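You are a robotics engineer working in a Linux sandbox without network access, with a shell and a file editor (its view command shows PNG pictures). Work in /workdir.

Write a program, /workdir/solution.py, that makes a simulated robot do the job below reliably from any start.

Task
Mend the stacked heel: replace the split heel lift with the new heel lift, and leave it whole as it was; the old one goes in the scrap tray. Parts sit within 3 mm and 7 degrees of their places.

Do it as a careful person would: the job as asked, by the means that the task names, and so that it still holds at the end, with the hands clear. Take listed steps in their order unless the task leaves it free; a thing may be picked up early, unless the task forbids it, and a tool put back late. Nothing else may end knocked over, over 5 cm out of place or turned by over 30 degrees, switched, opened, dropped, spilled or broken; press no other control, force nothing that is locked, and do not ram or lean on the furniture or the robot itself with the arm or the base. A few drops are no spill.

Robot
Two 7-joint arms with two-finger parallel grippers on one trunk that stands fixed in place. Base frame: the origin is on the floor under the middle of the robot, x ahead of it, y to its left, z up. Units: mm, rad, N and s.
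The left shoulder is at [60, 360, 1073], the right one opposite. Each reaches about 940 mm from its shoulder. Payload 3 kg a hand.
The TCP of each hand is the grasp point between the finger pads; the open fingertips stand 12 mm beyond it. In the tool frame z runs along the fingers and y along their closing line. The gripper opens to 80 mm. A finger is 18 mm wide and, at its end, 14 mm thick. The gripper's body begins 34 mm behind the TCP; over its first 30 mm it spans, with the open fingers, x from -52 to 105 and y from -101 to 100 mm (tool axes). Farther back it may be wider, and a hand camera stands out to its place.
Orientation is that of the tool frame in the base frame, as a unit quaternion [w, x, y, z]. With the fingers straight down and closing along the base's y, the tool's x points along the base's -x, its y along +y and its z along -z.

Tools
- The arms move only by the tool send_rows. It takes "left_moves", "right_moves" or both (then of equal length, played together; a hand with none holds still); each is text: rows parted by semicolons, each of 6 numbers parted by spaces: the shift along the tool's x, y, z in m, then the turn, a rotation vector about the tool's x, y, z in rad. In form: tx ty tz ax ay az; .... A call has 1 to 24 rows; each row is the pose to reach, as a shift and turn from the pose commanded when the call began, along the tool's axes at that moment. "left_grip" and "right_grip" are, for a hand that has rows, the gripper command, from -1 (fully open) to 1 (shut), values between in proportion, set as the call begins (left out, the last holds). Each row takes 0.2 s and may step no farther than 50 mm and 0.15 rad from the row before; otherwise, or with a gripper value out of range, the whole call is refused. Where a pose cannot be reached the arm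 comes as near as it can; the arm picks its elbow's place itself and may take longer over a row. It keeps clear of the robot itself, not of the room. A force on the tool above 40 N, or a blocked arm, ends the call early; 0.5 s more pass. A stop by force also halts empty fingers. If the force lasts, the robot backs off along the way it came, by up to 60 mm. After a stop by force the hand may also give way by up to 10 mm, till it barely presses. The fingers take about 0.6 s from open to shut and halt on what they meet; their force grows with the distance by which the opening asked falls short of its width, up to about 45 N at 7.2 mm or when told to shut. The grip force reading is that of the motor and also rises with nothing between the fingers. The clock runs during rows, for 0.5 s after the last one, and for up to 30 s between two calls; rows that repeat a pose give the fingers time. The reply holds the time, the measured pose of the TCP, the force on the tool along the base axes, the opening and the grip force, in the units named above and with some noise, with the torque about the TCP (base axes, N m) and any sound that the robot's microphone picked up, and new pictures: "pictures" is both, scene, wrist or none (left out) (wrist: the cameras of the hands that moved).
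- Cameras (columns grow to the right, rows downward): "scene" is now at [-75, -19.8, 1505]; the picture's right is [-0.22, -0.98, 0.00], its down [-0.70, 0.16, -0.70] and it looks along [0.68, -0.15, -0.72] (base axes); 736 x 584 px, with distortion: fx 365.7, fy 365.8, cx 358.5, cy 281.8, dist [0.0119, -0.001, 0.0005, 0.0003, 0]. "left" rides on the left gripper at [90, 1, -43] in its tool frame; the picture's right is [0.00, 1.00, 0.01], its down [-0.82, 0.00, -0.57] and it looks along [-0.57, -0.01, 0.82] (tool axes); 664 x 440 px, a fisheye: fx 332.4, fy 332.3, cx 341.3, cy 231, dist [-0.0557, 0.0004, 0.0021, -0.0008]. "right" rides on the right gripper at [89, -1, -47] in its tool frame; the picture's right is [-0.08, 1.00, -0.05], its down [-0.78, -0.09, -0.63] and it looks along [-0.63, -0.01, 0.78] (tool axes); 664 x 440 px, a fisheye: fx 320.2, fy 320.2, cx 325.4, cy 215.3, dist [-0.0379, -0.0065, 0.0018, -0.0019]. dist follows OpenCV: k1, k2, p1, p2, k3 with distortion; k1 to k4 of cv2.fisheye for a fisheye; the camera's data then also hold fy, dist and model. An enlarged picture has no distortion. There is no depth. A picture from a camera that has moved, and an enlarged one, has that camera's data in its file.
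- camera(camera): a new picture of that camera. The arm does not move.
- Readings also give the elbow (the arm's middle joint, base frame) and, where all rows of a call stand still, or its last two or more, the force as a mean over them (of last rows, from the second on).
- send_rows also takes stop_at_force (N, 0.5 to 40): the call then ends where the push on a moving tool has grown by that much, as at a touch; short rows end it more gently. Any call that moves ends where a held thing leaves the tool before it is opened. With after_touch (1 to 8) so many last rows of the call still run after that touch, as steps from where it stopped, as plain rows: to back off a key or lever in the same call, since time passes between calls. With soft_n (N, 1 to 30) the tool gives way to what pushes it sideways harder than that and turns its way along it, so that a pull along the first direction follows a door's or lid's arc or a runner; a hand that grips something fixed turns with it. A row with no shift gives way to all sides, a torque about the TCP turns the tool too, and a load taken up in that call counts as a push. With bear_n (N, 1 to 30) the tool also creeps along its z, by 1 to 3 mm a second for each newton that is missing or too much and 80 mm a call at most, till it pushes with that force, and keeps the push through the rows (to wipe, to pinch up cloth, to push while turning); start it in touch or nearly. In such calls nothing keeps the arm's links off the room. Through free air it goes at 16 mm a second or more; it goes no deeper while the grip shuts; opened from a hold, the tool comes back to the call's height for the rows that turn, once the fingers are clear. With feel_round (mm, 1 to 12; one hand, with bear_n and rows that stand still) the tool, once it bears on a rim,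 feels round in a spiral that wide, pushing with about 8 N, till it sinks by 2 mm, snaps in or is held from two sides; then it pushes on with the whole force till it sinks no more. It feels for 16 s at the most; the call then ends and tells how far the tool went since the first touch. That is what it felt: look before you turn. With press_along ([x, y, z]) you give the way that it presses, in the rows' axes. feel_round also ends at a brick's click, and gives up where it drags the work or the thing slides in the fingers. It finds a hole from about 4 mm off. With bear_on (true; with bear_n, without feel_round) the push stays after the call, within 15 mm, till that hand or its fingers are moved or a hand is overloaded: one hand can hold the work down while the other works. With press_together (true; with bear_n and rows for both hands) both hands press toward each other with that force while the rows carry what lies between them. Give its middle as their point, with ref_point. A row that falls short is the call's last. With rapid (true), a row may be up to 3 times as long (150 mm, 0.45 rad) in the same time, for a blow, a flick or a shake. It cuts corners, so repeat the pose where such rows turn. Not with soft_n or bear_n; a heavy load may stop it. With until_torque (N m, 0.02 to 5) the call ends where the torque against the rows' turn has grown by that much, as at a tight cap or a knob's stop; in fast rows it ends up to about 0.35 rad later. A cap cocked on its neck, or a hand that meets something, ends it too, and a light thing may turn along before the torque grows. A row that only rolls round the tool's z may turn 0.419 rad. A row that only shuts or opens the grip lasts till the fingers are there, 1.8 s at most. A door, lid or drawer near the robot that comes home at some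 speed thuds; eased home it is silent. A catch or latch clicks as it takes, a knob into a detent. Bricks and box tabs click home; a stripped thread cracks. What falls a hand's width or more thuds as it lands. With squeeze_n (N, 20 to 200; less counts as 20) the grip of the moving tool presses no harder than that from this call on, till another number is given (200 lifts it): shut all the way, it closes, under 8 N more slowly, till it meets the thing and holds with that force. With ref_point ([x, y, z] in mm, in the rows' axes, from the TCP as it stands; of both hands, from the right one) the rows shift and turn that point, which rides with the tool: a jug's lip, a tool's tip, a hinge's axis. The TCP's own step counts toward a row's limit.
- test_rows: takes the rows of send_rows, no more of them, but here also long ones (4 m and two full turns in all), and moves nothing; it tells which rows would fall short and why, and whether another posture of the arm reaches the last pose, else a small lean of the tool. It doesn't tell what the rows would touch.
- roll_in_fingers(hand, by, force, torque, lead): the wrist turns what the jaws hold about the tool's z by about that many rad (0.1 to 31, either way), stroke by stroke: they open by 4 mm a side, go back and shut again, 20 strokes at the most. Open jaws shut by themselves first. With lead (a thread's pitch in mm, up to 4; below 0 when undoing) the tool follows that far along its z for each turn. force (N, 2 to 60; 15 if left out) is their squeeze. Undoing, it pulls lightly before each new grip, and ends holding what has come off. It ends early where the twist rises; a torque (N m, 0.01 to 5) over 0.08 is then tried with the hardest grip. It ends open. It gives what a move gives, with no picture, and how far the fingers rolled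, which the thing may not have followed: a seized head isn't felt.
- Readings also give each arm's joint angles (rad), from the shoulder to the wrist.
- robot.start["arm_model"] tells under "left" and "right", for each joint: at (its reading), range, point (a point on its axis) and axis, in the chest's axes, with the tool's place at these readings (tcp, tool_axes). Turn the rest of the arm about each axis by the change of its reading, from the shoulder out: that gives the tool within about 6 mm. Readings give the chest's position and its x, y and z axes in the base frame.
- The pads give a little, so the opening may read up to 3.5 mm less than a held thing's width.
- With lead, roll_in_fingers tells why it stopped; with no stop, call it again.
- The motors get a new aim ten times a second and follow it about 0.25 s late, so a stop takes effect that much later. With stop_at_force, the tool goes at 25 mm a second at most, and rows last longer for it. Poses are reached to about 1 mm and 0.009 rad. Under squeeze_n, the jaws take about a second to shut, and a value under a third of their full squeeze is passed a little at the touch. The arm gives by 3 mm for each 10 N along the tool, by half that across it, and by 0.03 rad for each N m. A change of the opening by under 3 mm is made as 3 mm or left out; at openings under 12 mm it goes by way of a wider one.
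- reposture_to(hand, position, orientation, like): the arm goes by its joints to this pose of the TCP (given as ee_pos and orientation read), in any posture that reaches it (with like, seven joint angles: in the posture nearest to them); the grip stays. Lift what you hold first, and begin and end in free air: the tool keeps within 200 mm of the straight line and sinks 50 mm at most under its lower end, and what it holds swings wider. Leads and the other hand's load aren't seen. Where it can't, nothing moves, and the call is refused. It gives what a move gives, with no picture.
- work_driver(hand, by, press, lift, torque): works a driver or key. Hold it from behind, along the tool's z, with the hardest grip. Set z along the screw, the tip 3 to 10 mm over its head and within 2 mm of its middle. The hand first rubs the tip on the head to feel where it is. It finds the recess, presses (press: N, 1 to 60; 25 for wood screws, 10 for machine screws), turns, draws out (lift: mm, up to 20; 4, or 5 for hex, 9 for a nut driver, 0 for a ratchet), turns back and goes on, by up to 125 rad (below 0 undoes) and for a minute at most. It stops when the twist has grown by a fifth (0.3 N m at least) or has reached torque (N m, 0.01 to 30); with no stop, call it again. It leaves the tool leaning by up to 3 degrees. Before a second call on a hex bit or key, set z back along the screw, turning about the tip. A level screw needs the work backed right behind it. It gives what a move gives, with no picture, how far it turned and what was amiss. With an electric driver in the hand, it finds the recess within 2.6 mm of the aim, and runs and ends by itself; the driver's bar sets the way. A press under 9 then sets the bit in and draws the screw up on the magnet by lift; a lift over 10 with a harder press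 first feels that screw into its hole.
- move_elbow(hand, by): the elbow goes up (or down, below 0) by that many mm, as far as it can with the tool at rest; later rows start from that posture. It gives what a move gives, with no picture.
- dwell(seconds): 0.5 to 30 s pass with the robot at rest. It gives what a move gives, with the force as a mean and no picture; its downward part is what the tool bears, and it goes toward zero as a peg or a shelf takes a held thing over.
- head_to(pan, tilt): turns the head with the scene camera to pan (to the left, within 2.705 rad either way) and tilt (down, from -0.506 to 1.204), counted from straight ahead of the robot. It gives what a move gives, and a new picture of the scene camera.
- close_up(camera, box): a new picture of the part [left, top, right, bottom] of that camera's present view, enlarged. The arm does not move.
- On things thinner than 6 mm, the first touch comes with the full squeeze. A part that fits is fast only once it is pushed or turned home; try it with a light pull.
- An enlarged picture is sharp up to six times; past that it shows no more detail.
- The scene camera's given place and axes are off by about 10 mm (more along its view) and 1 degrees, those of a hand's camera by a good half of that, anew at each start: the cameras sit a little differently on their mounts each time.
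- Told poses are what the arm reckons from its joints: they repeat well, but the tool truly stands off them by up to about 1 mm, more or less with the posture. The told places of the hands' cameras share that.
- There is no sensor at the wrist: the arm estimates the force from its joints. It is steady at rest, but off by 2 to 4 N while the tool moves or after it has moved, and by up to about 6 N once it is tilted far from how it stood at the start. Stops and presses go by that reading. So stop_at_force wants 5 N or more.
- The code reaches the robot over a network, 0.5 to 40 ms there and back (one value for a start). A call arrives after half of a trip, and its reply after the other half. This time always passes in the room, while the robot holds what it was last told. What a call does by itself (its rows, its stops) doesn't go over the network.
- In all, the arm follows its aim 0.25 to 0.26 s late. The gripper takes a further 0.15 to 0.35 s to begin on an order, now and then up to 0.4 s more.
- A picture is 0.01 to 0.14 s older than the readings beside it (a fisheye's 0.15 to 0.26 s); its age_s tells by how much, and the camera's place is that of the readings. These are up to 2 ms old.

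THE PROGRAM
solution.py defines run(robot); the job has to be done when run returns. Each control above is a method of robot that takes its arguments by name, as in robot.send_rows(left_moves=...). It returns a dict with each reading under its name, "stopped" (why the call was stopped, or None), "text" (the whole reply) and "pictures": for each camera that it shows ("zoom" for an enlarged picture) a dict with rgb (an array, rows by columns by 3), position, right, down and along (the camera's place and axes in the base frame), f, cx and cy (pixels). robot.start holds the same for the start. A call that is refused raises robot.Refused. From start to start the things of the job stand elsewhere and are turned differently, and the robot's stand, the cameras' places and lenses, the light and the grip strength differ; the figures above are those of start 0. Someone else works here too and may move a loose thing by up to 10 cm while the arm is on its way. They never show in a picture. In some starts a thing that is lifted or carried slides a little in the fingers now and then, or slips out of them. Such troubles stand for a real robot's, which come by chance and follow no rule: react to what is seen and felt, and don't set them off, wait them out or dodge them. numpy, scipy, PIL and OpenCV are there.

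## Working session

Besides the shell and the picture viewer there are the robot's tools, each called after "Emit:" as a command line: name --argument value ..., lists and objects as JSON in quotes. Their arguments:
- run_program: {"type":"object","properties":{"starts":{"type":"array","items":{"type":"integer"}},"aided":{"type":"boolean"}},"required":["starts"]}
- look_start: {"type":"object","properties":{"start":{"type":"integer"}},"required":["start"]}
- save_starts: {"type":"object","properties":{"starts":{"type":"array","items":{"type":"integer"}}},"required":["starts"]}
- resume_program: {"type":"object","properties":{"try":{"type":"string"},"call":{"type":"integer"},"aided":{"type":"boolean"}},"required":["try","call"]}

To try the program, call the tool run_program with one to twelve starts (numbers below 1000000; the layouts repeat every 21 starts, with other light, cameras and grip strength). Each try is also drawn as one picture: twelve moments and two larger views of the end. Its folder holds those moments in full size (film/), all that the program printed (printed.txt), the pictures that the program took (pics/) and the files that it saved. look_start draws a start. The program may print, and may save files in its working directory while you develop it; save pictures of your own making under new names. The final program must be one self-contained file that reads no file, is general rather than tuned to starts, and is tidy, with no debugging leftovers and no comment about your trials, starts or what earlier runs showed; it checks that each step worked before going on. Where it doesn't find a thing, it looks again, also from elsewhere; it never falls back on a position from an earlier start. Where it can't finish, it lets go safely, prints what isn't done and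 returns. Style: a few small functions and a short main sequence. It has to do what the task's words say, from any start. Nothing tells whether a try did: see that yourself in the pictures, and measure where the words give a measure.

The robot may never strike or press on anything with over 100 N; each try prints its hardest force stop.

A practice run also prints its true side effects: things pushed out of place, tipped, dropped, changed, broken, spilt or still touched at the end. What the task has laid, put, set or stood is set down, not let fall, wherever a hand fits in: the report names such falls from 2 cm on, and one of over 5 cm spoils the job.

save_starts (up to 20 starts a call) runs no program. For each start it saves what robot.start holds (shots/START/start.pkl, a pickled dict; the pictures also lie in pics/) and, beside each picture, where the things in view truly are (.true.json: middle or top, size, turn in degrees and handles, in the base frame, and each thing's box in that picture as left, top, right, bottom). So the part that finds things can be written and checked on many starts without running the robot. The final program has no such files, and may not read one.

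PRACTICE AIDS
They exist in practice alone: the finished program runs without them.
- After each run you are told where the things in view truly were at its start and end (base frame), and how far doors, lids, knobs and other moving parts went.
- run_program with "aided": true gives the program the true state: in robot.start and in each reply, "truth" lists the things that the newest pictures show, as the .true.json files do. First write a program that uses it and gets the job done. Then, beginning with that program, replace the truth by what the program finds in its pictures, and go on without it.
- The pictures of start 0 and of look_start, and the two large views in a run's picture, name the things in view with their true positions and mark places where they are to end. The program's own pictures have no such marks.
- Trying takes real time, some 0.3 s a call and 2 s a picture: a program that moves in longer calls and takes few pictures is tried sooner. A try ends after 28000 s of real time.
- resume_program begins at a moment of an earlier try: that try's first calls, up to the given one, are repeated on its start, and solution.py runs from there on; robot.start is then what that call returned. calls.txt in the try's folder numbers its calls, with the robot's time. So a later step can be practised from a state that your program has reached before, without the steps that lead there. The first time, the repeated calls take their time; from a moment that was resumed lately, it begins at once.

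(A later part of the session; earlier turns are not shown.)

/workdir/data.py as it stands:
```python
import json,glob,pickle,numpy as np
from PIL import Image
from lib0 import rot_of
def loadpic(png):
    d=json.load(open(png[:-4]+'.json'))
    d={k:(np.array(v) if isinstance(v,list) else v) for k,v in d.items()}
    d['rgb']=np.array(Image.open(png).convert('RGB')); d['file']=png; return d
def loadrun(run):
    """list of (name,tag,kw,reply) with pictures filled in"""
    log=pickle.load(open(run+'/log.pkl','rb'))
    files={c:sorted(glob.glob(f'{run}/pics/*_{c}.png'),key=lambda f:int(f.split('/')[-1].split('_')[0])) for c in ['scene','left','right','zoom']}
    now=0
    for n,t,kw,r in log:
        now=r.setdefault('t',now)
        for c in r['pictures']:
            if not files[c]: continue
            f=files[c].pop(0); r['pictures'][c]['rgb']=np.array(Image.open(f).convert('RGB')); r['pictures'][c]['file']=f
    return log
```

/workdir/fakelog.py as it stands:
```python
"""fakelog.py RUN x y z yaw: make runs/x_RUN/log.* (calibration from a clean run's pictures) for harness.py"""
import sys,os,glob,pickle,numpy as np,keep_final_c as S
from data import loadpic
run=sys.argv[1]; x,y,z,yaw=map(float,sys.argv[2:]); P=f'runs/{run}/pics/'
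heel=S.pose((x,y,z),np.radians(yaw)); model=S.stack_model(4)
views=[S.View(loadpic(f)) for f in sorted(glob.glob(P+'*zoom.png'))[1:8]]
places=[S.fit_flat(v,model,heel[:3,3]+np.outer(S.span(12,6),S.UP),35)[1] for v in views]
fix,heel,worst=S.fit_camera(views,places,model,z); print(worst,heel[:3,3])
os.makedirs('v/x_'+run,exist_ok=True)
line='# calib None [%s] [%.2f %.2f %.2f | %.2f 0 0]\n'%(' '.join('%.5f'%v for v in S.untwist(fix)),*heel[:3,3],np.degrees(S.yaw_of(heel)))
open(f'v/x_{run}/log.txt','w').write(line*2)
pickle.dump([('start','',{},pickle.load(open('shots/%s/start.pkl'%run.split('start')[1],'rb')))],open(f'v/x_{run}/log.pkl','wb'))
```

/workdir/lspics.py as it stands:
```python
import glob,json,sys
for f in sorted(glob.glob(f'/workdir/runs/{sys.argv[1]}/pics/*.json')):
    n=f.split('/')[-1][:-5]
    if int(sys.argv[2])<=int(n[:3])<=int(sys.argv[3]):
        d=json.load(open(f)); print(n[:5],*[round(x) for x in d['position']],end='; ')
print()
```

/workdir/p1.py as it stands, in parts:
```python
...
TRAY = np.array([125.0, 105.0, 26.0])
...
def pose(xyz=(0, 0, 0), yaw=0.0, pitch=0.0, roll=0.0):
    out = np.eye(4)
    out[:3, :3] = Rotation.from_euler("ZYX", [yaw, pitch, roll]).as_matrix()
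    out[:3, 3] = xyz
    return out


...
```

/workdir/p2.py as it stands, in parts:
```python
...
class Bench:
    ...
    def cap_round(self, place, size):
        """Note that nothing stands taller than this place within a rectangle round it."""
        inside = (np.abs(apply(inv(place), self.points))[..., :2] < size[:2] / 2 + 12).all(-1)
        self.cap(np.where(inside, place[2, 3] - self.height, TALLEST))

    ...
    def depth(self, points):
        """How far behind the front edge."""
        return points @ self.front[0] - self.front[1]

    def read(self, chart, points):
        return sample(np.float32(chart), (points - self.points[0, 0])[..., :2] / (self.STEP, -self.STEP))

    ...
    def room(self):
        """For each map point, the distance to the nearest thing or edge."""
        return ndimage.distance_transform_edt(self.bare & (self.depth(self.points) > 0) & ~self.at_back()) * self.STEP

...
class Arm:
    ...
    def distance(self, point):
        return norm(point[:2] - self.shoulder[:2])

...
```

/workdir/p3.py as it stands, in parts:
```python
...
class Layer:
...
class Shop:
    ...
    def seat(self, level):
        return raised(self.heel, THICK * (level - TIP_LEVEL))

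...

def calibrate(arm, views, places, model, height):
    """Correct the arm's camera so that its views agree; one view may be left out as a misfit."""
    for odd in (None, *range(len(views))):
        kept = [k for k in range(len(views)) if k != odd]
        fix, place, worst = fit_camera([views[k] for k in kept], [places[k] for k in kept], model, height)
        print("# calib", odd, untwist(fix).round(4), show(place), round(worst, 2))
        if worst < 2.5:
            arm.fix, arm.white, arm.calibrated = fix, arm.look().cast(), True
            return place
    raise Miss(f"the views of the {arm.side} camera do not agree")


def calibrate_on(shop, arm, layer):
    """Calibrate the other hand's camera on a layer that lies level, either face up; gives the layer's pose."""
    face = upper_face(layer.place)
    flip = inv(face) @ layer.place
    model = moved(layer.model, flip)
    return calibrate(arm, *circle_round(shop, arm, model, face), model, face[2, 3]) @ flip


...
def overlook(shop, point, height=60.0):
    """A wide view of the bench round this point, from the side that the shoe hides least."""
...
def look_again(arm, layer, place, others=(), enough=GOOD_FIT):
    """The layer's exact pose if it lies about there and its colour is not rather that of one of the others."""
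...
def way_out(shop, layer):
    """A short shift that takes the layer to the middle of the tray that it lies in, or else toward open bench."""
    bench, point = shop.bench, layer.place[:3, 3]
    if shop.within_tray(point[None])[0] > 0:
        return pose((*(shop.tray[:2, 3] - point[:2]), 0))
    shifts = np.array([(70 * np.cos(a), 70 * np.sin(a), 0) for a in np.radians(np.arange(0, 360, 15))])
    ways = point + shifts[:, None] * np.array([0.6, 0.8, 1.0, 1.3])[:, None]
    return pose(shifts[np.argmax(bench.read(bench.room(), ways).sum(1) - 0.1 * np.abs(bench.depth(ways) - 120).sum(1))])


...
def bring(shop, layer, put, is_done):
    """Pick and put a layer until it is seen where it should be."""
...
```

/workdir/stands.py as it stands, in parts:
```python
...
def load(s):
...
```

View /workdir/v/a.png

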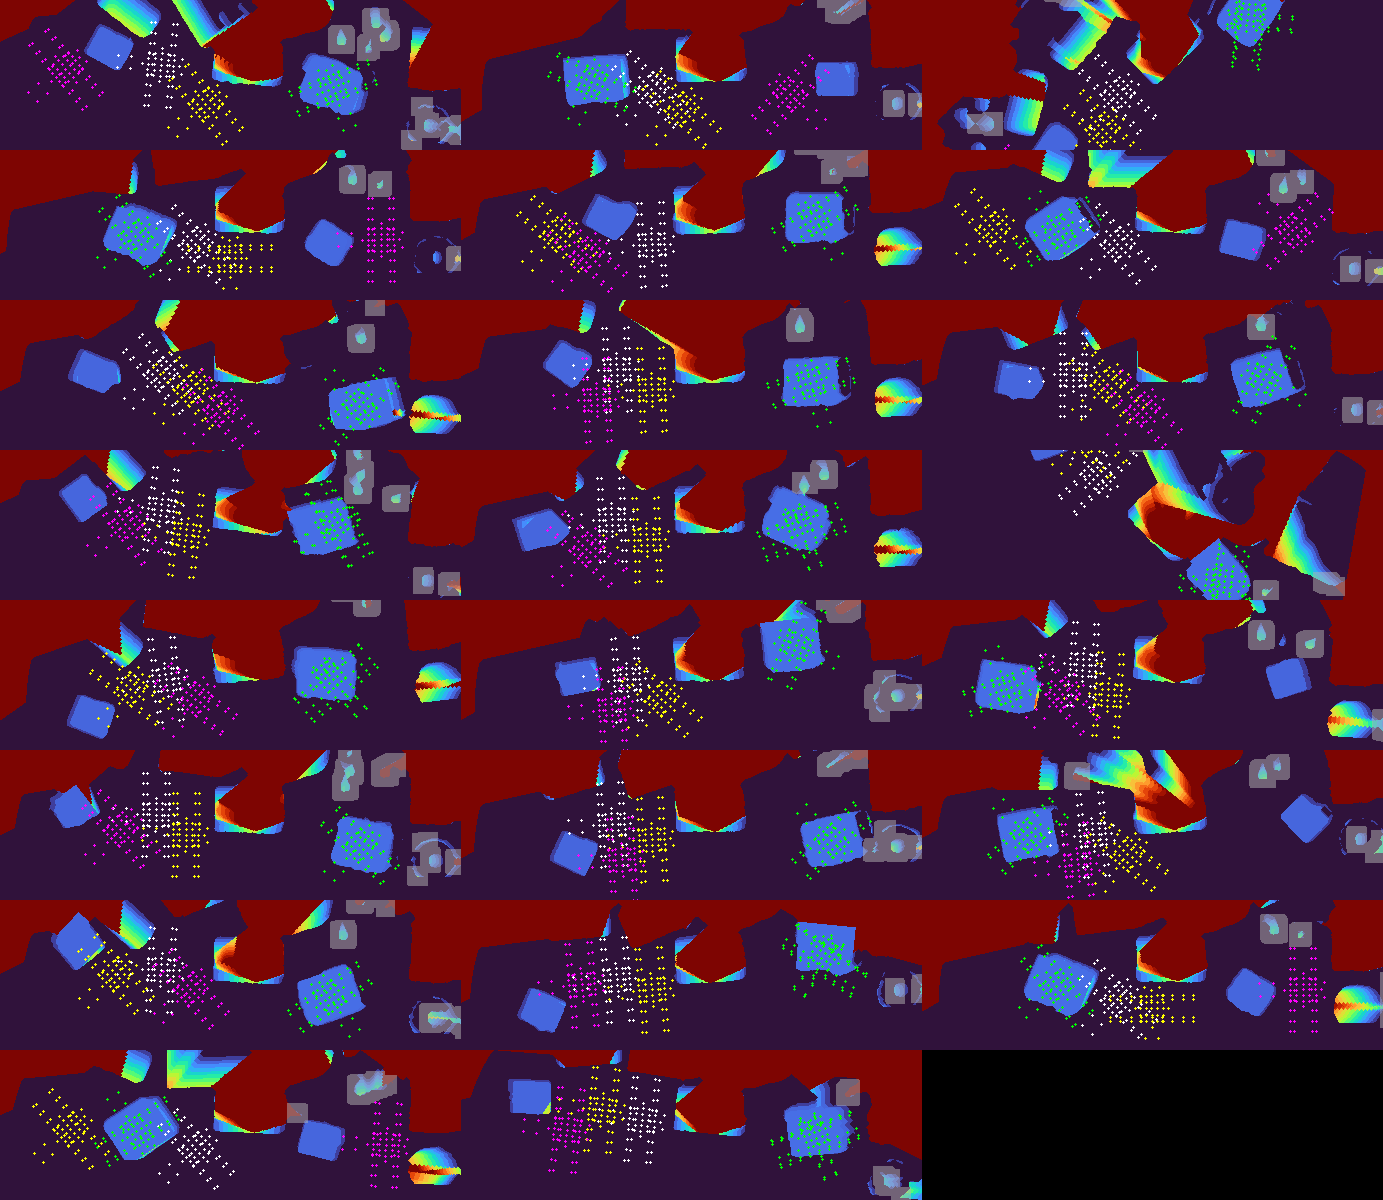

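```bash
cd /workdir; ls runs/049_start2037/pics/*right.png | xargs -n1 basename | tr '\n' ' '; grep camera runs/049_start2037/calls.txt | tr '\n' ';'; python3 lspics.py 049_start2037 50 269; python3 -c "
from stands import load
print(load(2037)[1]['rubber heel tip'])"
```

```text
000_right.png 004_right.png 024_right.png 035_right.png 038_right.png 040_right.png 043_right.png 045_right.png 048_right.png 051_right.png 083_right.png 170_right.png 187_right.png 268_right.png 3 20.5 s camera;19 57.8 s camera;27 72.6 s camera;29 77.8 s camera;31 80.2 s camera;33 82.9 s camera;35 86.0 s camera;37 88.7 s camera;39 110.4 s camera;64 171.7 s camera;140 342.0 s camera;155 375.7 s camera;229 546.7 s camera;415 988.2 s camera;051_r 487 -516 1078; 052_z 487 -516 1078; 066_z 635 -256 999; 069_z 715 -163 995; 072_z 716 -164 950; 083_r 458 -190 1078; 084_z 458 -190 1078; 089_z 532 -145 849; 091_z 532 -144 803; 100_z 645 -543 824; 106_z 644 -543 855; 110_z 716 -163 983; 112_z 715 -163 939; 119_z 546 194 823; 125_z 545 194 852; 131_z 716 -163 974; 133_z 716 -163 928; 141_z 617 -551 825; 147_z 617 -551 854; 152_z 716 -164 964; 154_z 716 -163 918; 162_z 570 18 828; 167_z 569 18 857; 170_r 544 -18 1077; 175_z 602 -576 863; 177_z 602 -577 818; 187_r 477 -176 1078; 188_z 477 -176 1078; 193_z 529 -246 822; 195_z 525 -246 777; 202_z 499 -146 797; 207_z 499 -146 827; 213_z 604 -222 848; 215_z 604 -223 803; 222_z 715 -162 953; 230_z 715 -162 970; 235_z 617 -551 849; 237_z 616 -552 803; 245_z 716 -163 954; 251_z 716 -163 979; 257_z 544 193 849; 259_z 546 194 804; 268_r 495 43 1077; 269_z 495 43 1077; 
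(array([ 723., -249.,  878.]), -90.0)
```

View /workdir/runs/049_start2037/pics/268_right.png

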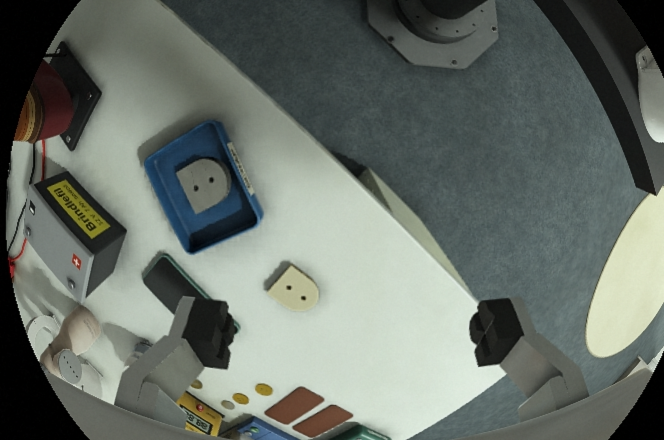

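```bash
cd /workdir && python3 fakelog.py 049_start2037 723 -249 883 -90 && cat > v/body.py <<'E'
def body(shop):
    l=Layer('lift 4',3); shop.last_spot=np.array([660.,140,740]); l.warmth=0.05
    t=Layer('tip',4,pose((709,-611,738),np.radians(-45)),0.)
    shop.layers=[l,t,Layer('o',2,shop.seat(2),0.3),Layer('n',1,shop.seat(1),0.2),Layer('s',1,None,0.0)]
    shop.bench.cap_round(shop.tray,TRAY)
    overlook(shop,shop.last_spot); l.place=look_again(shop.main,l,pose((677,155,738),np.radians(-86)))
    bring(shop,l,stack,is_stacked)
E
python3 harness.py ../v/x_049_start2037 v/body.py; cat rec.py | head -40
```

```text
0.6752028071691711 [ 722.61922453 -248.79208254  883.0008213 ]

import sys as _sys, pickle as _pickle
class _Rec:
    """development wrapper: logs every call"""
    def __init__(s,robot):
        s._r=robot; s.start=robot.start; s.Refused=robot.Refused; s.log=[]; s.tag=''
        s._keep('start',{},robot.start)
    def _keep(s,name,kw,r):
        d={k:v for k,v in r.items() if k!='pictures'}
        d['pictures']={c:{k:v for k,v in p.items() if k!='rgb'} for c,p in r.get('pictures',{}).items()}
        s.log.append((name,s.tag,kw,d))
    def __getattr__(s,name):
        def f(**kw):
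            r=getattr(s._r,name)(**kw); s._keep(name,kw,r); return r
        return f
_run=run
def run(robot):
    r=_Rec(robot); old=_sys.stdout; _sys.stdout=open('log.txt','w')
    try: _run(r)
    finally:
        _sys.stdout.close(); _sys.stdout=old; _pickle.dump(r.log,open('log.pkl','wb'))
        print('\n'.join(l.strip().replace('Trying again','T').replace('did not arrive (stopped in','')[:85] for l in open('log.txt') if not l.startswith(('#',' ')))[-600:])
def show(T):
    e=np.degrees(Rotation.from_matrix(T[:3,:3]).as_euler('ZYX'))
    return '[%.1f %.1f %.1f | %.1f %.1f %.1f]'%(*T[:3,3],*e)
```

Emit:
resume_program --try "049_start2037" --call 229

```text
start 2037: the program ran to its end; ended at 824 s after 102 calls; force stops 0; side effects: none; picture: runs/053_start2037/film.png
truly, at the start (base frame, mm): heel lift middle [723.0, -245.0, 838.0], turned -90.0 degrees; new heel lift middle [635.0, -494.0, 747.0], turned 154.0 degrees; heel lift middle [723.0, -247.0, 858.0], turned -90.0 degrees; heel lift middle [723.0, -248.0, 868.0], turned -90.0 degrees; rubber heel tip middle [723.0, -249.0, 878.0], turned -90.0 degrees; split heel lift middle [723.0, -246.0, 848.0], turned -90.0 degrees; heel scrap top [657.0, -7.0, 732.0], turned -113.0 degrees; scrap tray middle [657.0, -7.0, 741.0], turned -113.0 degrees; mobile phone middle [805.0, 69.0, 732.0], turned -5.0 degrees; scooter battery middle [839.0, -130.0, 779.0], turned -83.0 degrees; bobble remover power middle [960.0, 78.0, 804.0], slid to 0.0 (shut 0.0, open 14.0)
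truly, at the end (base frame, mm): heel lift middle [723.0, -245.0, 838.0], turned -90.0 degrees; new heel lift middle [723.0, -246.0, 848.0], turned -90.0 degrees; heel lift middle [723.0, -247.0, 858.0], turned -90.0 degrees; heel lift middle [723.0, -248.0, 868.0], turned -90.0 degrees; rubber heel tip middle [710.0, -599.0, 733.0], turned -45.0 degrees; split heel lift middle [649.0, -8.0, 737.0], turned -22.0 degrees; heel scrap top [657.0, -7.0, 732.0], turned -113.0 degrees; lift rest middle [642.0, -494.0, 735.0], turned -124.0 degrees
truly, parts that move: bobble remover power slides from 0 (shut) to 14 (open) mm: 0 at the start, 0 to 0 on the way, 0 at the end; battery charger switch slides from 0 (shut) to 14 (open) mm: 0 at the start, 0 to 0 on the way, 0 at the end; cell charger lid turns from 0 (shut) to 105 (open) degrees: 105 at the start, 105 to 105 on the way, 105 at the end; punch lever turns from 0 (shut) to 35 (open) degrees: -0 at the start, -0 to -0 on the way, -0 at the end; punch ram slides from 0 (shut) to 16 (open) mm: -0 at the start, -0 to -0 on the way, -0 at the end; label printer print button slides from 0 (shut) to 3 (open) mm: -0 at the start, -0 to -0 on the way, -0 at the end
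T: the lift 4 had to be drawn into the open first
```

```bash
cd /workdir && grep -v "^# right\|^# left\|fits" runs/053_start2037/log.txt | cut -c1-170 | head -50
```

```text
# tray 0.86 [658.8 -8.7 754.0 | 67.4 0.0 0.0]
# tray 0.82 [658.4 -11.2 754.0 | 67.6 0.0 0.0]
# tray 1.0 [656.7 -10.1 754.0 | 67.6 0.0 0.0]
# again lift 4 0.6 [677.8 153.5 728.7 | -86.5 -0.2 179.9] 0.04 0.05
# grip 69.5 right [-0.5 -0.0 -15.7 | 90.0 -25.8 180.0]
# drag 22.4 ('[640.4 103.2 757.3 | 150.0 40.1 5.7]', '[-35.0 60.6 0.0 | 0.0 0.0 0.0]', 80)
Trying again: the lift 4 had to be drawn into the open first
# cands [0.78, 0.74, 0.42, 0.42, 0.41, 0.4, 0.38, 0.37, 0.36, 0.36, 0.28, 0.27, 0.36, 0.35, 0.36, 0.32, 0.35, 0.34]
# again lift 4 0.49 [650.3 -8.0 745.7 | -21.9 0.0 0.0] -0.02 0.05
# again lift 4 0.62 [643.6 211.7 728.7 | -86.7 -0.2 179.9] 0.04 0.05
# grip 21.8 left [3.0 0.0 -13.0 | 0.0 0.0 180.0]
# circle 0.91 [641.2 216.6 748.4 | -86.4 0.0 0.0]
# circle 0.77 [641.7 216.9 747.1 | -86.5 0.0 0.0]
# circle 0.72 [639.3 210.3 747.4 | -86.5 0.0 0.0]
# circle 0.8 [640.3 215.8 749.7 | -86.3 0.0 0.0]
# circle 0.71 [640.2 216.3 747.2 | -86.5 0.0 0.0]
# circle 0.86 [645.2 216.3 747.6 | -86.3 0.0 0.0]
# circle 0.8 [646.1 216.5 746.7 | -86.5 0.0 0.0]
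# calib None [ 1.8736e+00  4.7348e+00  9.0980e+00  1.9300e-02 -1.8000e-02  8.6000e-03] [643.5 212.4 738.7 | -87.3 0.0 0.0] 3.35
# calib 0 [ 1.7747e+00  4.6353e+00  8.9743e+00  1.8800e-02 -1.7600e-02  8.8000e-03] [643.5 212.4 738.7 | -87.3 0.0 0.0] 3.48
# calib 1 [ 2.5009  5.9123 10.2404  0.0247 -0.0224  0.0181] [643.5 212.4 738.7 | -88.0 0.0 0.0] 2.67
# calib 2 [ 1.1499  4.7723  8.9483  0.0202 -0.0163  0.0093] [643.2 212.5 738.7 | -87.4 0.0 0.0] 3.56
# calib 3 [ 3.20340e+00  5.78110e+00  1.02787e+01  2.40000e-02 -2.09000e-02
  1.10000e-03] [643.5 212.5 738.7 | -87.0 0.0 0.0] 1.89
# again lift 4 0.86 [644.8 208.7 728.1 | -87.0 0.0 180.0] 0.05 0.05
# again lift 4 0.8 [644.8 208.1 728.7 | -87.1 1.0 179.6] 0.05 0.05
# cost 16.6 of 836 the right hand reaches no free spot on the bench
# in hand lift 4 0.89 [3.5 1.9 -13.0 | -0.0 -0.2 -179.9] was [3.4 -0.2 -13.1 | -0.4 -0.1 -179.8]
# cost 18.4 of 839 the right hand reaches no free spot on the bench
# carry [172, 171, 170, 170, 170, 119, 81, 81, 79, 78, 78, 77, 77]
# in hand lift 4 0.92 [-0.0 -2.8 -0.1 | -89.6 -0.7 1.0] was [-2.4 -0.8 1.5 | -89.9 0.0 -0.1]
# again lift 4 0.9 [625.3 -146.1 738.7 | -89.4 0.0 0.0] 0.05 0.05
# grip 0.0 right [3.0 0.0 3.0 | 0.0 0.0 0.0]
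# again lift 4 0.9 [624.9 -146.3 738.5 | -89.3 0.0 0.0] 0.05 0.05
# again lift 4 0.92 [625.0 -146.5 738.2 | -89.4 0.0 0.0] 0.06 0.05
# carry [85, 85, 185, 186, 187, 187, 187, 187, 187]
# in hand lift 4 0.94 [3.1 0.3 3.1 | 0.1 -0.1 0.3] was [2.9 0.2 3.3 | 0.1 -0.2 -0.0]
# again lift 4 0.83 [722.8 -248.2 873.7 | -89.7 0.0 0.0] 0.05 0.05
```

```bash
cd /workdir && cat > v/e4.py <<'E'
def sub(f,a,b):
    t=open(f).read(); assert t.count(a)==1,(f,a,t.count(a)); open(f,'w').write(t.replace(a,b))
sub('p2.py','return norm(point[:2] - self.shoulder[:2])','return norm(point[..., :2] - self.shoulder[:2], axis=-1)')
sub('p3.py','''    return pose(shifts[np.argmax(bench.read(bench.room(), ways).sum(1) - 0.1 * np.abs(bench.depth(ways) - 120).sum(1))])
''','''    room, stretch = np.minimum(bench.read(bench.room(), ways), 80), np.maximum(shop.main.distance(ways) - 720, 0)
    return pose(shifts[np.argmax((room - 0.5 * stretch - 0.1 * np.abs(bench.depth(ways) - 120)).sum(1))])
''')
sub('p3.py','def calibrate(arm, views, places, model, height):','def calibrate(arm, views, places, model, height, tolerance=2.5):')
sub('p3.py','if worst < 2.5:','if worst < tolerance:')
sub('p3.py','model, face[2, 3]) @ flip','model, face[2, 3], 4.0) @ flip')
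E
python3 v/e4.py && python3 final.py && cp solution.py keep_final_e.py
```

```text
unused: ['__init__', 'run']
undefined: []
long: []
1479 lines
```

Emit:
run_program --starts '[2043,2039,2045,2046,2047,2048,2049,2050,2051,2052,2053,2054]'

```text
start 2043: the program ran to its end; ended at 550 s after 240 calls; force stops 0; side effects: none; picture: runs/054_start2043/film.png
truly, at the start (base frame, mm): heel lift middle [781.0, -454.0, 822.0], turned -96.0 degrees; new heel lift middle [807.0, -50.0, 731.0], turned 146.0 degrees; heel lift middle [780.0, -456.0, 842.0], turned -96.0 degrees; heel lift middle [780.0, -457.0, 852.0], turned -96.0 degrees; rubber heel tip middle [780.0, -458.0, 862.0], turned -96.0 degrees; split heel lift middle [780.0, -455.0, 832.0], turned -96.0 degrees; heel scrap top [724.0, -764.0, 716.0], turned -84.0 degrees; lift rest middle [812.0, -54.0, 719.0], turned -91.0 degrees
truly, at the end (base frame, mm): heel lift middle [781.0, -454.0, 822.0], turned -96.0 degrees; new heel lift middle [780.0, -454.0, 832.0], turned -97.0 degrees; heel lift middle [781.0, -455.0, 842.0], turned -96.0 degrees; heel lift middle [780.0, -456.0, 852.0], turned -96.0 degrees; rubber heel tip middle [780.0, -458.0, 862.0], turned -96.0 degrees; split heel lift middle [729.0, -761.0, 721.0], turned -143.0 degrees; heel scrap top [724.0, -764.0, 716.0], turned -84.0 degrees
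truly, parts that move: battery charger switch slides from 0 (shut) to 14 (open) mm: 0 at the start, 0 to 0 on the way, 0 at the end; bobble remover power slides from 0 (shut) to 14 (open) mm: -0 at the start, -0 to -0 on the way, -0 at the end; cell charger lid turns from 0 (shut) to 105 (open) degrees: 94.3 at the start, 94.3 to 94.3 on the way, 94.3 at the end
Trying again: the lift 3 does not lie as expected
The heel is mended.

start 2039: the program ran to its end; ended at 531 s after 234 calls; force stops 0; side effects: none; picture: runs/054_start2039/film.png
truly, at the start (base frame, mm): heel lift middle [716.0, -337.0, 840.0], turned -93.0 degrees; new heel lift middle [640.0, -563.0, 749.0], turned 75.0 degrees; heel lift middle [716.0, -339.0, 860.0], turned -93.0 degrees; heel lift middle [716.0, -340.0, 870.0], turned -93.0 degrees; rubber heel tip middle [716.0, -341.0, 880.0], turned -93.0 degrees; split heel lift middle [716.0, -338.0, 850.0], turned -93.0 degrees; heel scrap top [666.0, -104.0, 734.0], turned 124.0 degrees; scrap tray middle [666.0, -104.0, 743.0], turned 124.0 degrees; lift rest middle [639.0, -563.0, 737.0], turned 75.0 degrees
truly, at the end (base frame, mm): heel lift middle [716.0, -337.0, 840.0], turned -93.0 degrees; new heel lift middle [716.0, -339.0, 850.0], turned -94.0 degrees; heel lift middle [716.0, -339.0, 860.0], turned -93.0 degrees; heel lift middle [716.0, -341.0, 870.0], turned -93.0 degrees; rubber heel tip middle [716.0, -341.0, 880.0], turned -93.0 degrees; split heel lift middle [666.0, -108.0, 739.0], turned -146.0 degrees; heel scrap top [666.0, -104.0, 734.0], turned 124.0 degrees; lift rest middle [639.0, -563.0, 737.0], turned 75.0 degrees
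truly, parts that move: cell charger lid turns from 0 (shut) to 105 (open) degrees: 101.6 at the start, 101.6 to 101.6 on the way, 101.6 at the end; cordless clothes steamer power slides from 0 (shut) to 14 (open) mm: 0 at the start, 0 to 0 on the way, 0 at the end; bobble remover power slides from 0 (shut) to 14 (open) mm: -0 at the start, -0 to -0 on the way, -0 at the end; counting money box clear button slides from 0 (shut) to 3 (open) mm: -0 at the start, -0 to -0 on the way, -0 at the end; battery charger switch slides from 0 (shut) to 14 (open) mm: 0 at the start, 0 to 0 on the way, 0 at the end
Trying again: the right hand did not arrive (stopped in row 6 (right hand): the held thing left the tool; the commanded pose is now the measured one)
The heel is mended.

start 2045: the program ran to its end; ended at 492 s after 215 calls; force stops 0; side effects: none; picture: runs/054_start2045/film.png
truly, at the start (base frame, mm): heel lift middle [368.0, -787.0, 834.0], turned -133.0 degrees; new heel lift middle [581.0, -485.0, 743.0], turned -90.0 degrees; heel lift middle [367.0, -789.0, 854.0], turned -133.0 degrees; heel lift middle [366.0, -789.0, 864.0], turned -133.0 degrees; rubber heel tip middle [366.0, -790.0, 874.0], turned -133.0 degrees; split heel lift middle [368.0, -788.0, 844.0], turned -133.0 degrees; heel scrap top [165.0, -955.0, 728.0], turned -160.0 degrees; lift rest middle [601.0, -479.0, 731.0], turned -117.0 degrees
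truly, at the end (base frame, mm): heel lift middle [368.0, -787.0, 834.0], turned -133.0 degrees; new heel lift middle [368.0, -788.0, 844.0], turned -133.0 degrees; heel lift middle [367.0, -789.0, 854.0], turned -133.0 degrees; heel lift middle [367.0, -789.0, 864.0], turned -133.0 degrees; rubber heel tip middle [366.0, -790.0, 874.0], turned -134.0 degrees; split heel lift middle [153.0, -964.0, 733.0], turned 66.0 degrees; heel scrap top [165.0, -955.0, 728.0], turned -160.0 degrees; lift rest middle [601.0, -479.0, 731.0], turned -117.0 degrees
truly, parts that move: battery charger switch slides from 0 (shut) to 14 (open) mm: 0 at the start, 0 to 0 on the way, 0 at the end; bobble remover power slides from 0 (shut) to 14 (open) mm: 0 at the start, 0 to 0 on the way, 0 at the end; punch lever turns from 0 (shut) to 35 (open) degrees: -0 at the start, -0 to -0 on the way, -0 at the end; cordless clothes steamer power slides from 0 (shut) to 14 (open) mm: 0 at the start, 0 to 0 on the way, 0 at the end; cell charger lid turns from 0 (shut) to 105 (open) degrees: 98.5 at the start, 98.5 to 98.5 on the way, 98.5 at the end
The heel is mended.

start 2046: the program ran to its end; ended at 533 s after 230 calls; force stops 0; side effects: none; picture: runs/054_start2046/film.png
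truly, at the start (base frame, mm): heel lift middle [702.0, -312.0, 839.0], turned -91.0 degrees; new heel lift middle [638.0, 5.0, 748.0], turned -115.0 degrees; heel lift middle [702.0, -314.0, 859.0], turned -91.0 degrees; heel lift middle [702.0, -315.0, 868.0], turned -91.0 degrees; rubber heel tip middle [702.0, -316.0, 879.0], turned -91.0 degrees; split heel lift middle [702.0, -313.0, 849.0], turned -91.0 degrees; heel scrap top [696.0, -551.0, 733.0], turned -97.0 degrees; lift rest middle [638.0, 6.0, 736.0], turned -115.0 degrees; scrap tray middle [696.0, -551.0, 742.0], turned -97.0 degrees; mobile phone middle [828.0, 2.0, 733.0], turned -25.0 degrees
truly, at the end (base frame, mm): heel lift middle [702.0, -312.0, 839.0], turned -91.0 degrees; new heel lift middle [702.0, -313.0, 849.0], turned -91.0 degrees; heel lift middle [702.0, -314.0, 859.0], turned -91.0 degrees; heel lift middle [702.0, -315.0, 868.0], turned -91.0 degrees; rubber heel tip middle [702.0, -316.0, 879.0], turned -91.0 degrees; split heel lift middle [690.0, -558.0, 738.0], turned -53.0 degrees; heel scrap top [696.0, -551.0, 733.0], turned -97.0 degrees
truly, parts that move: battery charger switch slides from 0 (shut) to 14 (open) mm: 0 at the start, 0 to 0 on the way, 0 at the end; bobble remover power slides from 0 (shut) to 14 (open) mm: -0 at the start, -0 to -0 on the way, -0 at the end; cell charger lid turns from 0 (shut) to 105 (open) degrees: 100.1 at the start, 100.1 to 100.1 on the way, 100.1 at the end; cordless clothes steamer power slides from 0 (shut) to 14 (open) mm: 0 at the start, 0 to 0 on the way, 0 at the end
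The heel is mended.

start 2047: the program ran to its end; ended at 510 s after 220 calls; force stops 0; side effects: none; picture: runs/054_start2047/film.png
truly, at the start (base frame, mm): heel lift middle [732.0, -177.0, 839.0], turned -83.0 degrees; new heel lift middle [589.0, 170.0, 748.0], turned -112.0 degrees; heel lift middle [732.0, -178.0, 859.0], turned -83.0 degrees; heel lift middle [732.0, -179.0, 869.0], turned -83.0 degrees; rubber heel tip middle [732.0, -180.0, 879.0], turned -83.0 degrees; split heel lift middle [732.0, -177.0, 849.0], turned -83.0 degrees; heel scrap top [695.0, -418.0, 733.0], turned -95.0 degrees; lift rest middle [589.0, 170.0, 736.0], turned -112.0 degrees; mobile phone middle [788.0, 121.0, 733.0], turned -41.0 degrees; scooter battery middle [845.0, -44.0, 781.0], turned -101.0 degrees
truly, at the end (base frame, mm): heel lift middle [732.0, -176.0, 839.0], turned -83.0 degrees; new heel lift middle [732.0, -177.0, 849.0], turned -84.0 degrees; heel lift middle [732.0, -179.0, 859.0], turned -83.0 degrees; heel lift middle [732.0, -179.0, 869.0], turned -83.0 degrees; rubber heel tip middle [732.0, -180.0, 879.0], turned -84.0 degrees; split heel lift middle [687.0, -431.0, 738.0], turned 41.0 degrees; heel scrap top [695.0, -418.0, 733.0], turned -95.0 degrees
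truly, parts that move: bobble remover power slides from 0 (shut) to 14 (open) mm: -0 at the start, -0 to -0 on the way, -0 at the end; battery charger switch slides from 0 (shut) to 14 (open) mm: 0 at the start, 0 to 0 on the way, 0 at the end; cell charger lid turns from 0 (shut) to 105 (open) degrees: 102.2 at the start, 102.2 to 102.2 on the way, 102.2 at the end
Trying again: the lift 4 does not lie as expected
The heel is mended.

start 2048: the program ran to its end; ended at 524 s after 230 calls; force stops 0; side effects: none; picture: runs/054_start2048/film.png
truly, at the start (base frame, mm): heel lift middle [756.0, -241.0, 825.0], turned -87.0 degrees; new heel lift middle [706.0, 52.0, 735.0], turned 124.0 degrees; heel lift middle [756.0, -243.0, 845.0], turned -87.0 degrees; heel lift middle [756.0, -243.0, 855.0], turned -87.0 degrees; rubber heel tip middle [756.0, -245.0, 865.0], turned -87.0 degrees; split heel lift middle [756.0, -242.0, 835.0], turned -87.0 degrees; heel scrap top [789.0, -498.0, 719.0], turned -84.0 degrees
truly, at the end (base frame, mm): heel lift middle [756.0, -240.0, 825.0], turned -87.0 degrees; new heel lift middle [756.0, -241.0, 835.0], turned -87.0 degrees; heel lift middle [756.0, -243.0, 845.0], turned -87.0 degrees; heel lift middle [755.0, -244.0, 855.0], turned -87.0 degrees; rubber heel tip middle [756.0, -245.0, 865.0], turned -87.0 degrees; split heel lift middle [791.0, -514.0, 724.0], turned 67.0 degrees; heel scrap top [789.0, -498.0, 719.0], turned -84.0 degrees
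truly, parts that move: battery charger switch slides from 0 (shut) to 14 (open) mm: 0 at the start, 0 to 0 on the way, 0 at the end; cell charger lid turns from 0 (shut) to 105 (open) degrees: 105 at the start, 105 to 105 on the way, 105 at the end; bobble remover power slides from 0 (shut) to 14 (open) mm: 0 at the start, 0 to 0 on the way, 0 at the end
The heel is mended.

start 2049: the program ran to its end; ended at 478 s after 211 calls; force stops 0; side effects: none; picture: runs/054_start2049/film.png
truly, at the start (base frame, mm): heel lift middle [729.0, -321.0, 833.0], turned -94.0 degrees; new heel lift middle [686.0, -658.0, 742.0], turned -60.0 degrees; heel lift middle [729.0, -323.0, 853.0], turned -94.0 degrees; heel lift middle [729.0, -324.0, 863.0], turned -94.0 degrees; rubber heel tip middle [729.0, -325.0, 873.0], turned -94.0 degrees; split heel lift middle [729.0, -322.0, 843.0], turned -94.0 degrees; heel scrap top [657.0, 37.0, 727.0], turned -100.0 degrees; scrap tray middle [657.0, 37.0, 736.0], turned -100.0 degrees; mobile phone middle [855.0, -45.0, 727.0], turned -50.0 degrees
truly, at the end (base frame, mm): heel lift middle [729.0, -321.0, 833.0], turned -94.0 degrees; new heel lift middle [729.0, -322.0, 843.0], turned -94.0 degrees; heel lift middle [729.0, -323.0, 853.0], turned -94.0 degrees; heel lift middle [728.0, -324.0, 863.0], turned -94.0 degrees; rubber heel tip middle [729.0, -325.0, 873.0], turned -94.0 degrees; split heel lift middle [653.0, 48.0, 732.0], turned -55.0 degrees; heel scrap top [657.0, 37.0, 727.0], turned -100.0 degrees
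truly, parts that move: battery charger switch slides from 0 (shut) to 14 (open) mm: 0 at the start, 0 to 0 on the way, 0 at the end; bobble remover power slides from 0 (shut) to 14 (open) mm: -0 at the start, -0 to -0 on the way, -0 at the end; cell charger lid turns from 0 (shut) to 105 (open) degrees: 105 at the start, 105 to 105 on the way, 105 at the end
The heel is mended.

start 2050: the program ran to its end; ended at 499 s after 226 calls; force stops 0; side effects: none; picture: runs/054_start2050/film.png
truly, at the start (base frame, mm): heel lift middle [716.0, -283.0, 826.0], turned -91.0 degrees; new heel lift middle [705.0, 116.0, 735.0], turned -53.0 degrees; heel lift middle [716.0, -285.0, 846.0], turned -91.0 degrees; heel lift middle [716.0, -286.0, 856.0], turned -91.0 degrees; rubber heel tip middle [716.0, -287.0, 866.0], turned -91.0 degrees; split heel lift middle [716.0, -284.0, 836.0], turned -91.0 degrees; heel scrap top [628.0, -612.0, 720.0], turned -104.0 degrees
truly, at the end (base frame, mm): heel lift middle [716.0, -283.0, 826.0], turned -91.0 degrees; new heel lift middle [716.0, -284.0, 836.0], turned -91.0 degrees; heel lift middle [716.0, -284.0, 846.0], turned -91.0 degrees; heel lift middle [716.0, -285.0, 856.0], turned -91.0 degrees; rubber heel tip middle [716.0, -287.0, 866.0], turned -91.0 degrees; split heel lift middle [621.0, -611.0, 725.0], turned -45.0 degrees; heel scrap top [628.0, -612.0, 720.0], turned -104.0 degrees
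truly, parts that move: battery charger switch slides from 0 (shut) to 14 (open) mm: 0 at the start, 0 to 0 on the way, 0 at the end; cell charger lid turns from 0 (shut) to 105 (open) degrees: 101.6 at the start, 101.6 to 101.6 on the way, 101.6 at the end; bobble remover power slides from 0 (shut) to 14 (open) mm: -0 at the start, -0 to -0 on the way, -0 at the end
Trying again: the right hand did not arrive (stopped in row 15 (right hand): the held thing left the tool; the commanded pose is now the measured one)
The heel is mended.

start 2051: the program ran to its end; ended at 508 s after 230 calls; force stops 0; side effects: none; picture: runs/054_start2051/film.png
truly, at the start (base frame, mm): heel lift middle [745.0, -246.0, 822.0], turned -87.0 degrees; new heel lift middle [636.0, 46.0, 732.0], turned -115.0 degrees; heel lift middle [746.0, -248.0, 842.0], turned -87.0 degrees; heel lift middle [746.0, -249.0, 852.0], turned -87.0 degrees; rubber heel tip middle [746.0, -250.0, 862.0], turned -87.0 degrees; split heel lift middle [746.0, -247.0, 832.0], turned -87.0 degrees; heel scrap top [669.0, -601.0, 716.0], turned -77.0 degrees; lift rest middle [636.0, 46.0, 719.0], turned -115.0 degrees; mobile phone middle [826.0, 53.0, 716.0], turned 16.0 degrees
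truly, at the end (base frame, mm): heel lift middle [746.0, -246.0, 822.0], turned -87.0 degrees; new heel lift middle [746.0, -247.0, 832.0], turned -87.0 degrees; heel lift middle [746.0, -248.0, 842.0], turned -87.0 degrees; heel lift middle [746.0, -249.0, 852.0], turned -87.0 degrees; rubber heel tip middle [746.0, -250.0, 862.0], turned -87.0 degrees; split heel lift middle [672.0, -600.0, 721.0], turned -137.0 degrees; heel scrap top [669.0, -601.0, 716.0], turned -77.0 degrees
truly, parts that move: bobble remover power slides from 0 (shut) to 14 (open) mm: -0 at the start, -0 to -0 on the way, -0 at the end; battery charger switch slides from 0 (shut) to 14 (open) mm: 0 at the start, 0 to 0 on the way, 0 at the end; cell charger lid turns from 0 (shut) to 105 (open) degrees: 97.9 at the start, 97.9 to 97.9 on the way, 97.9 at the end; cordless clothes steamer power slides from 0 (shut) to 14 (open) mm: 0 at the start, 0 to 0 on the way, 0 at the end
The heel is mended.

start 2052: the program ran to its end; ended at 615 s after 250 calls; force stops 0; side effects: none; picture: runs/054_start2052/film.png
truly, at the start (base frame, mm): heel lift middle [721.0, -268.0, 836.0], turned -85.0 degrees; new heel lift middle [699.0, -653.0, 745.0], turned -136.0 degrees; heel lift middle [721.0, -270.0, 856.0], turned -85.0 degrees; heel lift middle [721.0, -271.0, 866.0], turned -85.0 degrees; rubber heel tip middle [721.0, -272.0, 876.0], turned -85.0 degrees; split heel lift middle [721.0, -269.0, 846.0], turned -85.0 degrees; heel scrap top [656.0, 43.0, 730.0], turned -79.0 degrees; scrap tray middle [656.0, 43.0, 739.0], turned -79.0 degrees
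truly, at the end (base frame, mm): heel lift middle [721.0, -268.0, 836.0], turned -85.0 degrees; new heel lift middle [721.0, -269.0, 846.0], turned -85.0 degrees; heel lift middle [721.0, -270.0, 856.0], turned -85.0 degrees; heel lift middle [721.0, -271.0, 866.0], turned -85.0 degrees; rubber heel tip middle [721.0, -272.0, 876.0], turned -85.0 degrees; split heel lift middle [650.0, 39.0, 735.0], turned -18.0 degrees; heel scrap top [656.0, 43.0, 730.0], turned -79.0 degrees
truly, parts that move: bobble remover power slides from 0 (shut) to 14 (open) mm: -0 at the start, -0 to -0 on the way, -0 at the end; battery charger switch slides from 0 (shut) to 14 (open) mm: 0 at the start, 0 to 0 on the way, 0 at the end; cell charger lid turns from 0 (shut) to 105 (open) degrees: 99.6 at the start, 99.6 to 99.6 on the way, 99.6 at the end; cordless clothes steamer power slides from 0 (shut) to 14 (open) mm: 0 at the start, 0 to 0 on the way, 0 at the end; punch lever turns from 0 (shut) to 35 (open) degrees: -0 at the start, -0 to -0 on the way, -0 at the end; label printer print button slides from 0 (shut) to 3 (open) mm: -0 at the start, -0 to -0 on the way, -0 at the end
Trying again: the right hand did not arrive (stopped in row 16 (right hand): the held thing left the tool; the commanded pose is now the measured one)
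The heel is mended.

start 2053: the program ran to its end; ended at 542 s after 245 calls; force stops 0; side effects: none; picture: runs/054_start2053/film.png
truly, at the start (base frame, mm): heel lift middle [716.0, -301.0, 836.0], turned -93.0 degrees; new heel lift middle [759.0, 78.0, 745.0], turned 137.0 degrees; heel lift middle [716.0, -303.0, 856.0], turned -93.0 degrees; heel lift middle [716.0, -304.0, 866.0], turned -93.0 degrees; rubber heel tip middle [716.0, -305.0, 876.0], turned -93.0 degrees; split heel lift middle [716.0, -302.0, 846.0], turned -93.0 degrees; heel scrap top [628.0, -550.0, 730.0], turned -70.0 degrees
truly, at the end (base frame, mm): heel lift middle [716.0, -301.0, 836.0], turned -93.0 degrees; new heel lift middle [716.0, -302.0, 846.0], turned -93.0 degrees; heel lift middle [716.0, -303.0, 856.0], turned -93.0 degrees; heel lift middle [716.0, -304.0, 866.0], turned -93.0 degrees; rubber heel tip middle [716.0, -305.0, 876.0], turned -94.0 degrees; split heel lift middle [619.0, -553.0, 735.0], turned 35.0 degrees; heel scrap top [628.0, -550.0, 730.0], turned -70.0 degrees; scrap tray middle [628.0, -550.0, 739.0], turned -70.0 degrees
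truly, parts that move: battery charger switch slides from 0 (shut) to 14 (open) mm: 0 at the start, 0 to 0 on the way, 0 at the end; cell charger lid turns from 0 (shut) to 105 (open) degrees: 100.7 at the start, 100.7 to 100.7 on the way, 100.7 at the end; punch lever turns from 0 (shut) to 35 (open) degrees: -0 at the start, -0 to -0 on the way, -0 at the end; label printer print button slides from 0 (shut) to 3 (open) mm: -0 at the start, -0 to -0 on the way, -0 at the end; bobble remover power slides from 0 (shut) to 14 (open) mm: 0 at the start, 0 to 0 on the way, 0 at the end
The heel is mended.

start 2054: the program ran to its end; ended at 506 s after 220 calls; force stops 0; side effects: none; picture: runs/054_start2054/film.png
truly, at the start (base frame, mm): heel lift middle [776.0, -305.0, 822.0], turned -85.0 degrees; new heel lift middle [640.0, 68.0, 731.0], turned -124.0 degrees; heel lift middle [776.0, -307.0, 842.0], turned -85.0 degrees; heel lift middle [776.0, -308.0, 852.0], turned -85.0 degrees; rubber heel tip middle [776.0, -309.0, 862.0], turned -85.0 degrees; split heel lift middle [776.0, -306.0, 832.0], turned -85.0 degrees; heel scrap top [802.0, -638.0, 716.0], turned -96.0 degrees; lift rest middle [650.0, 68.0, 719.0], turned -114.0 degrees
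truly, at the end (base frame, mm): heel lift middle [776.0, -305.0, 822.0], turned -85.0 degrees; new heel lift middle [776.0, -306.0, 832.0], turned -85.0 degrees; heel lift middle [777.0, -307.0, 842.0], turned -85.0 degrees; heel lift middle [776.0, -308.0, 852.0], turned -85.0 degrees; rubber heel tip middle [776.0, -309.0, 862.0], turned -85.0 degrees; split heel lift middle [799.0, -625.0, 721.0], turned -51.0 degrees; heel scrap top [802.0, -638.0, 716.0], turned -96.0 degrees
truly, parts that move: battery charger switch slides from 0 (shut) to 14 (open) mm: 0 at the start, 0 to 0 on the way, 0 at the end; bobble remover power slides from 0 (shut) to 14 (open) mm: -0 at the start, -0 to -0 on the way, -0 at the end; cell charger lid turns from 0 (shut) to 105 (open) degrees: 105 at the start, 105 to 105 on the way, 105 at the end; cordless clothes steamer power slides from 0 (shut) to 14 (open) mm: 0 at the start, 0 to 0 on the way, 0 at the end
Trying again: the rubber tip does not lie as expected
The heel is mended.
```

```bash
cd /workdir; cmp solution.py keep_final_e.py && echo same
```

```text
same
```

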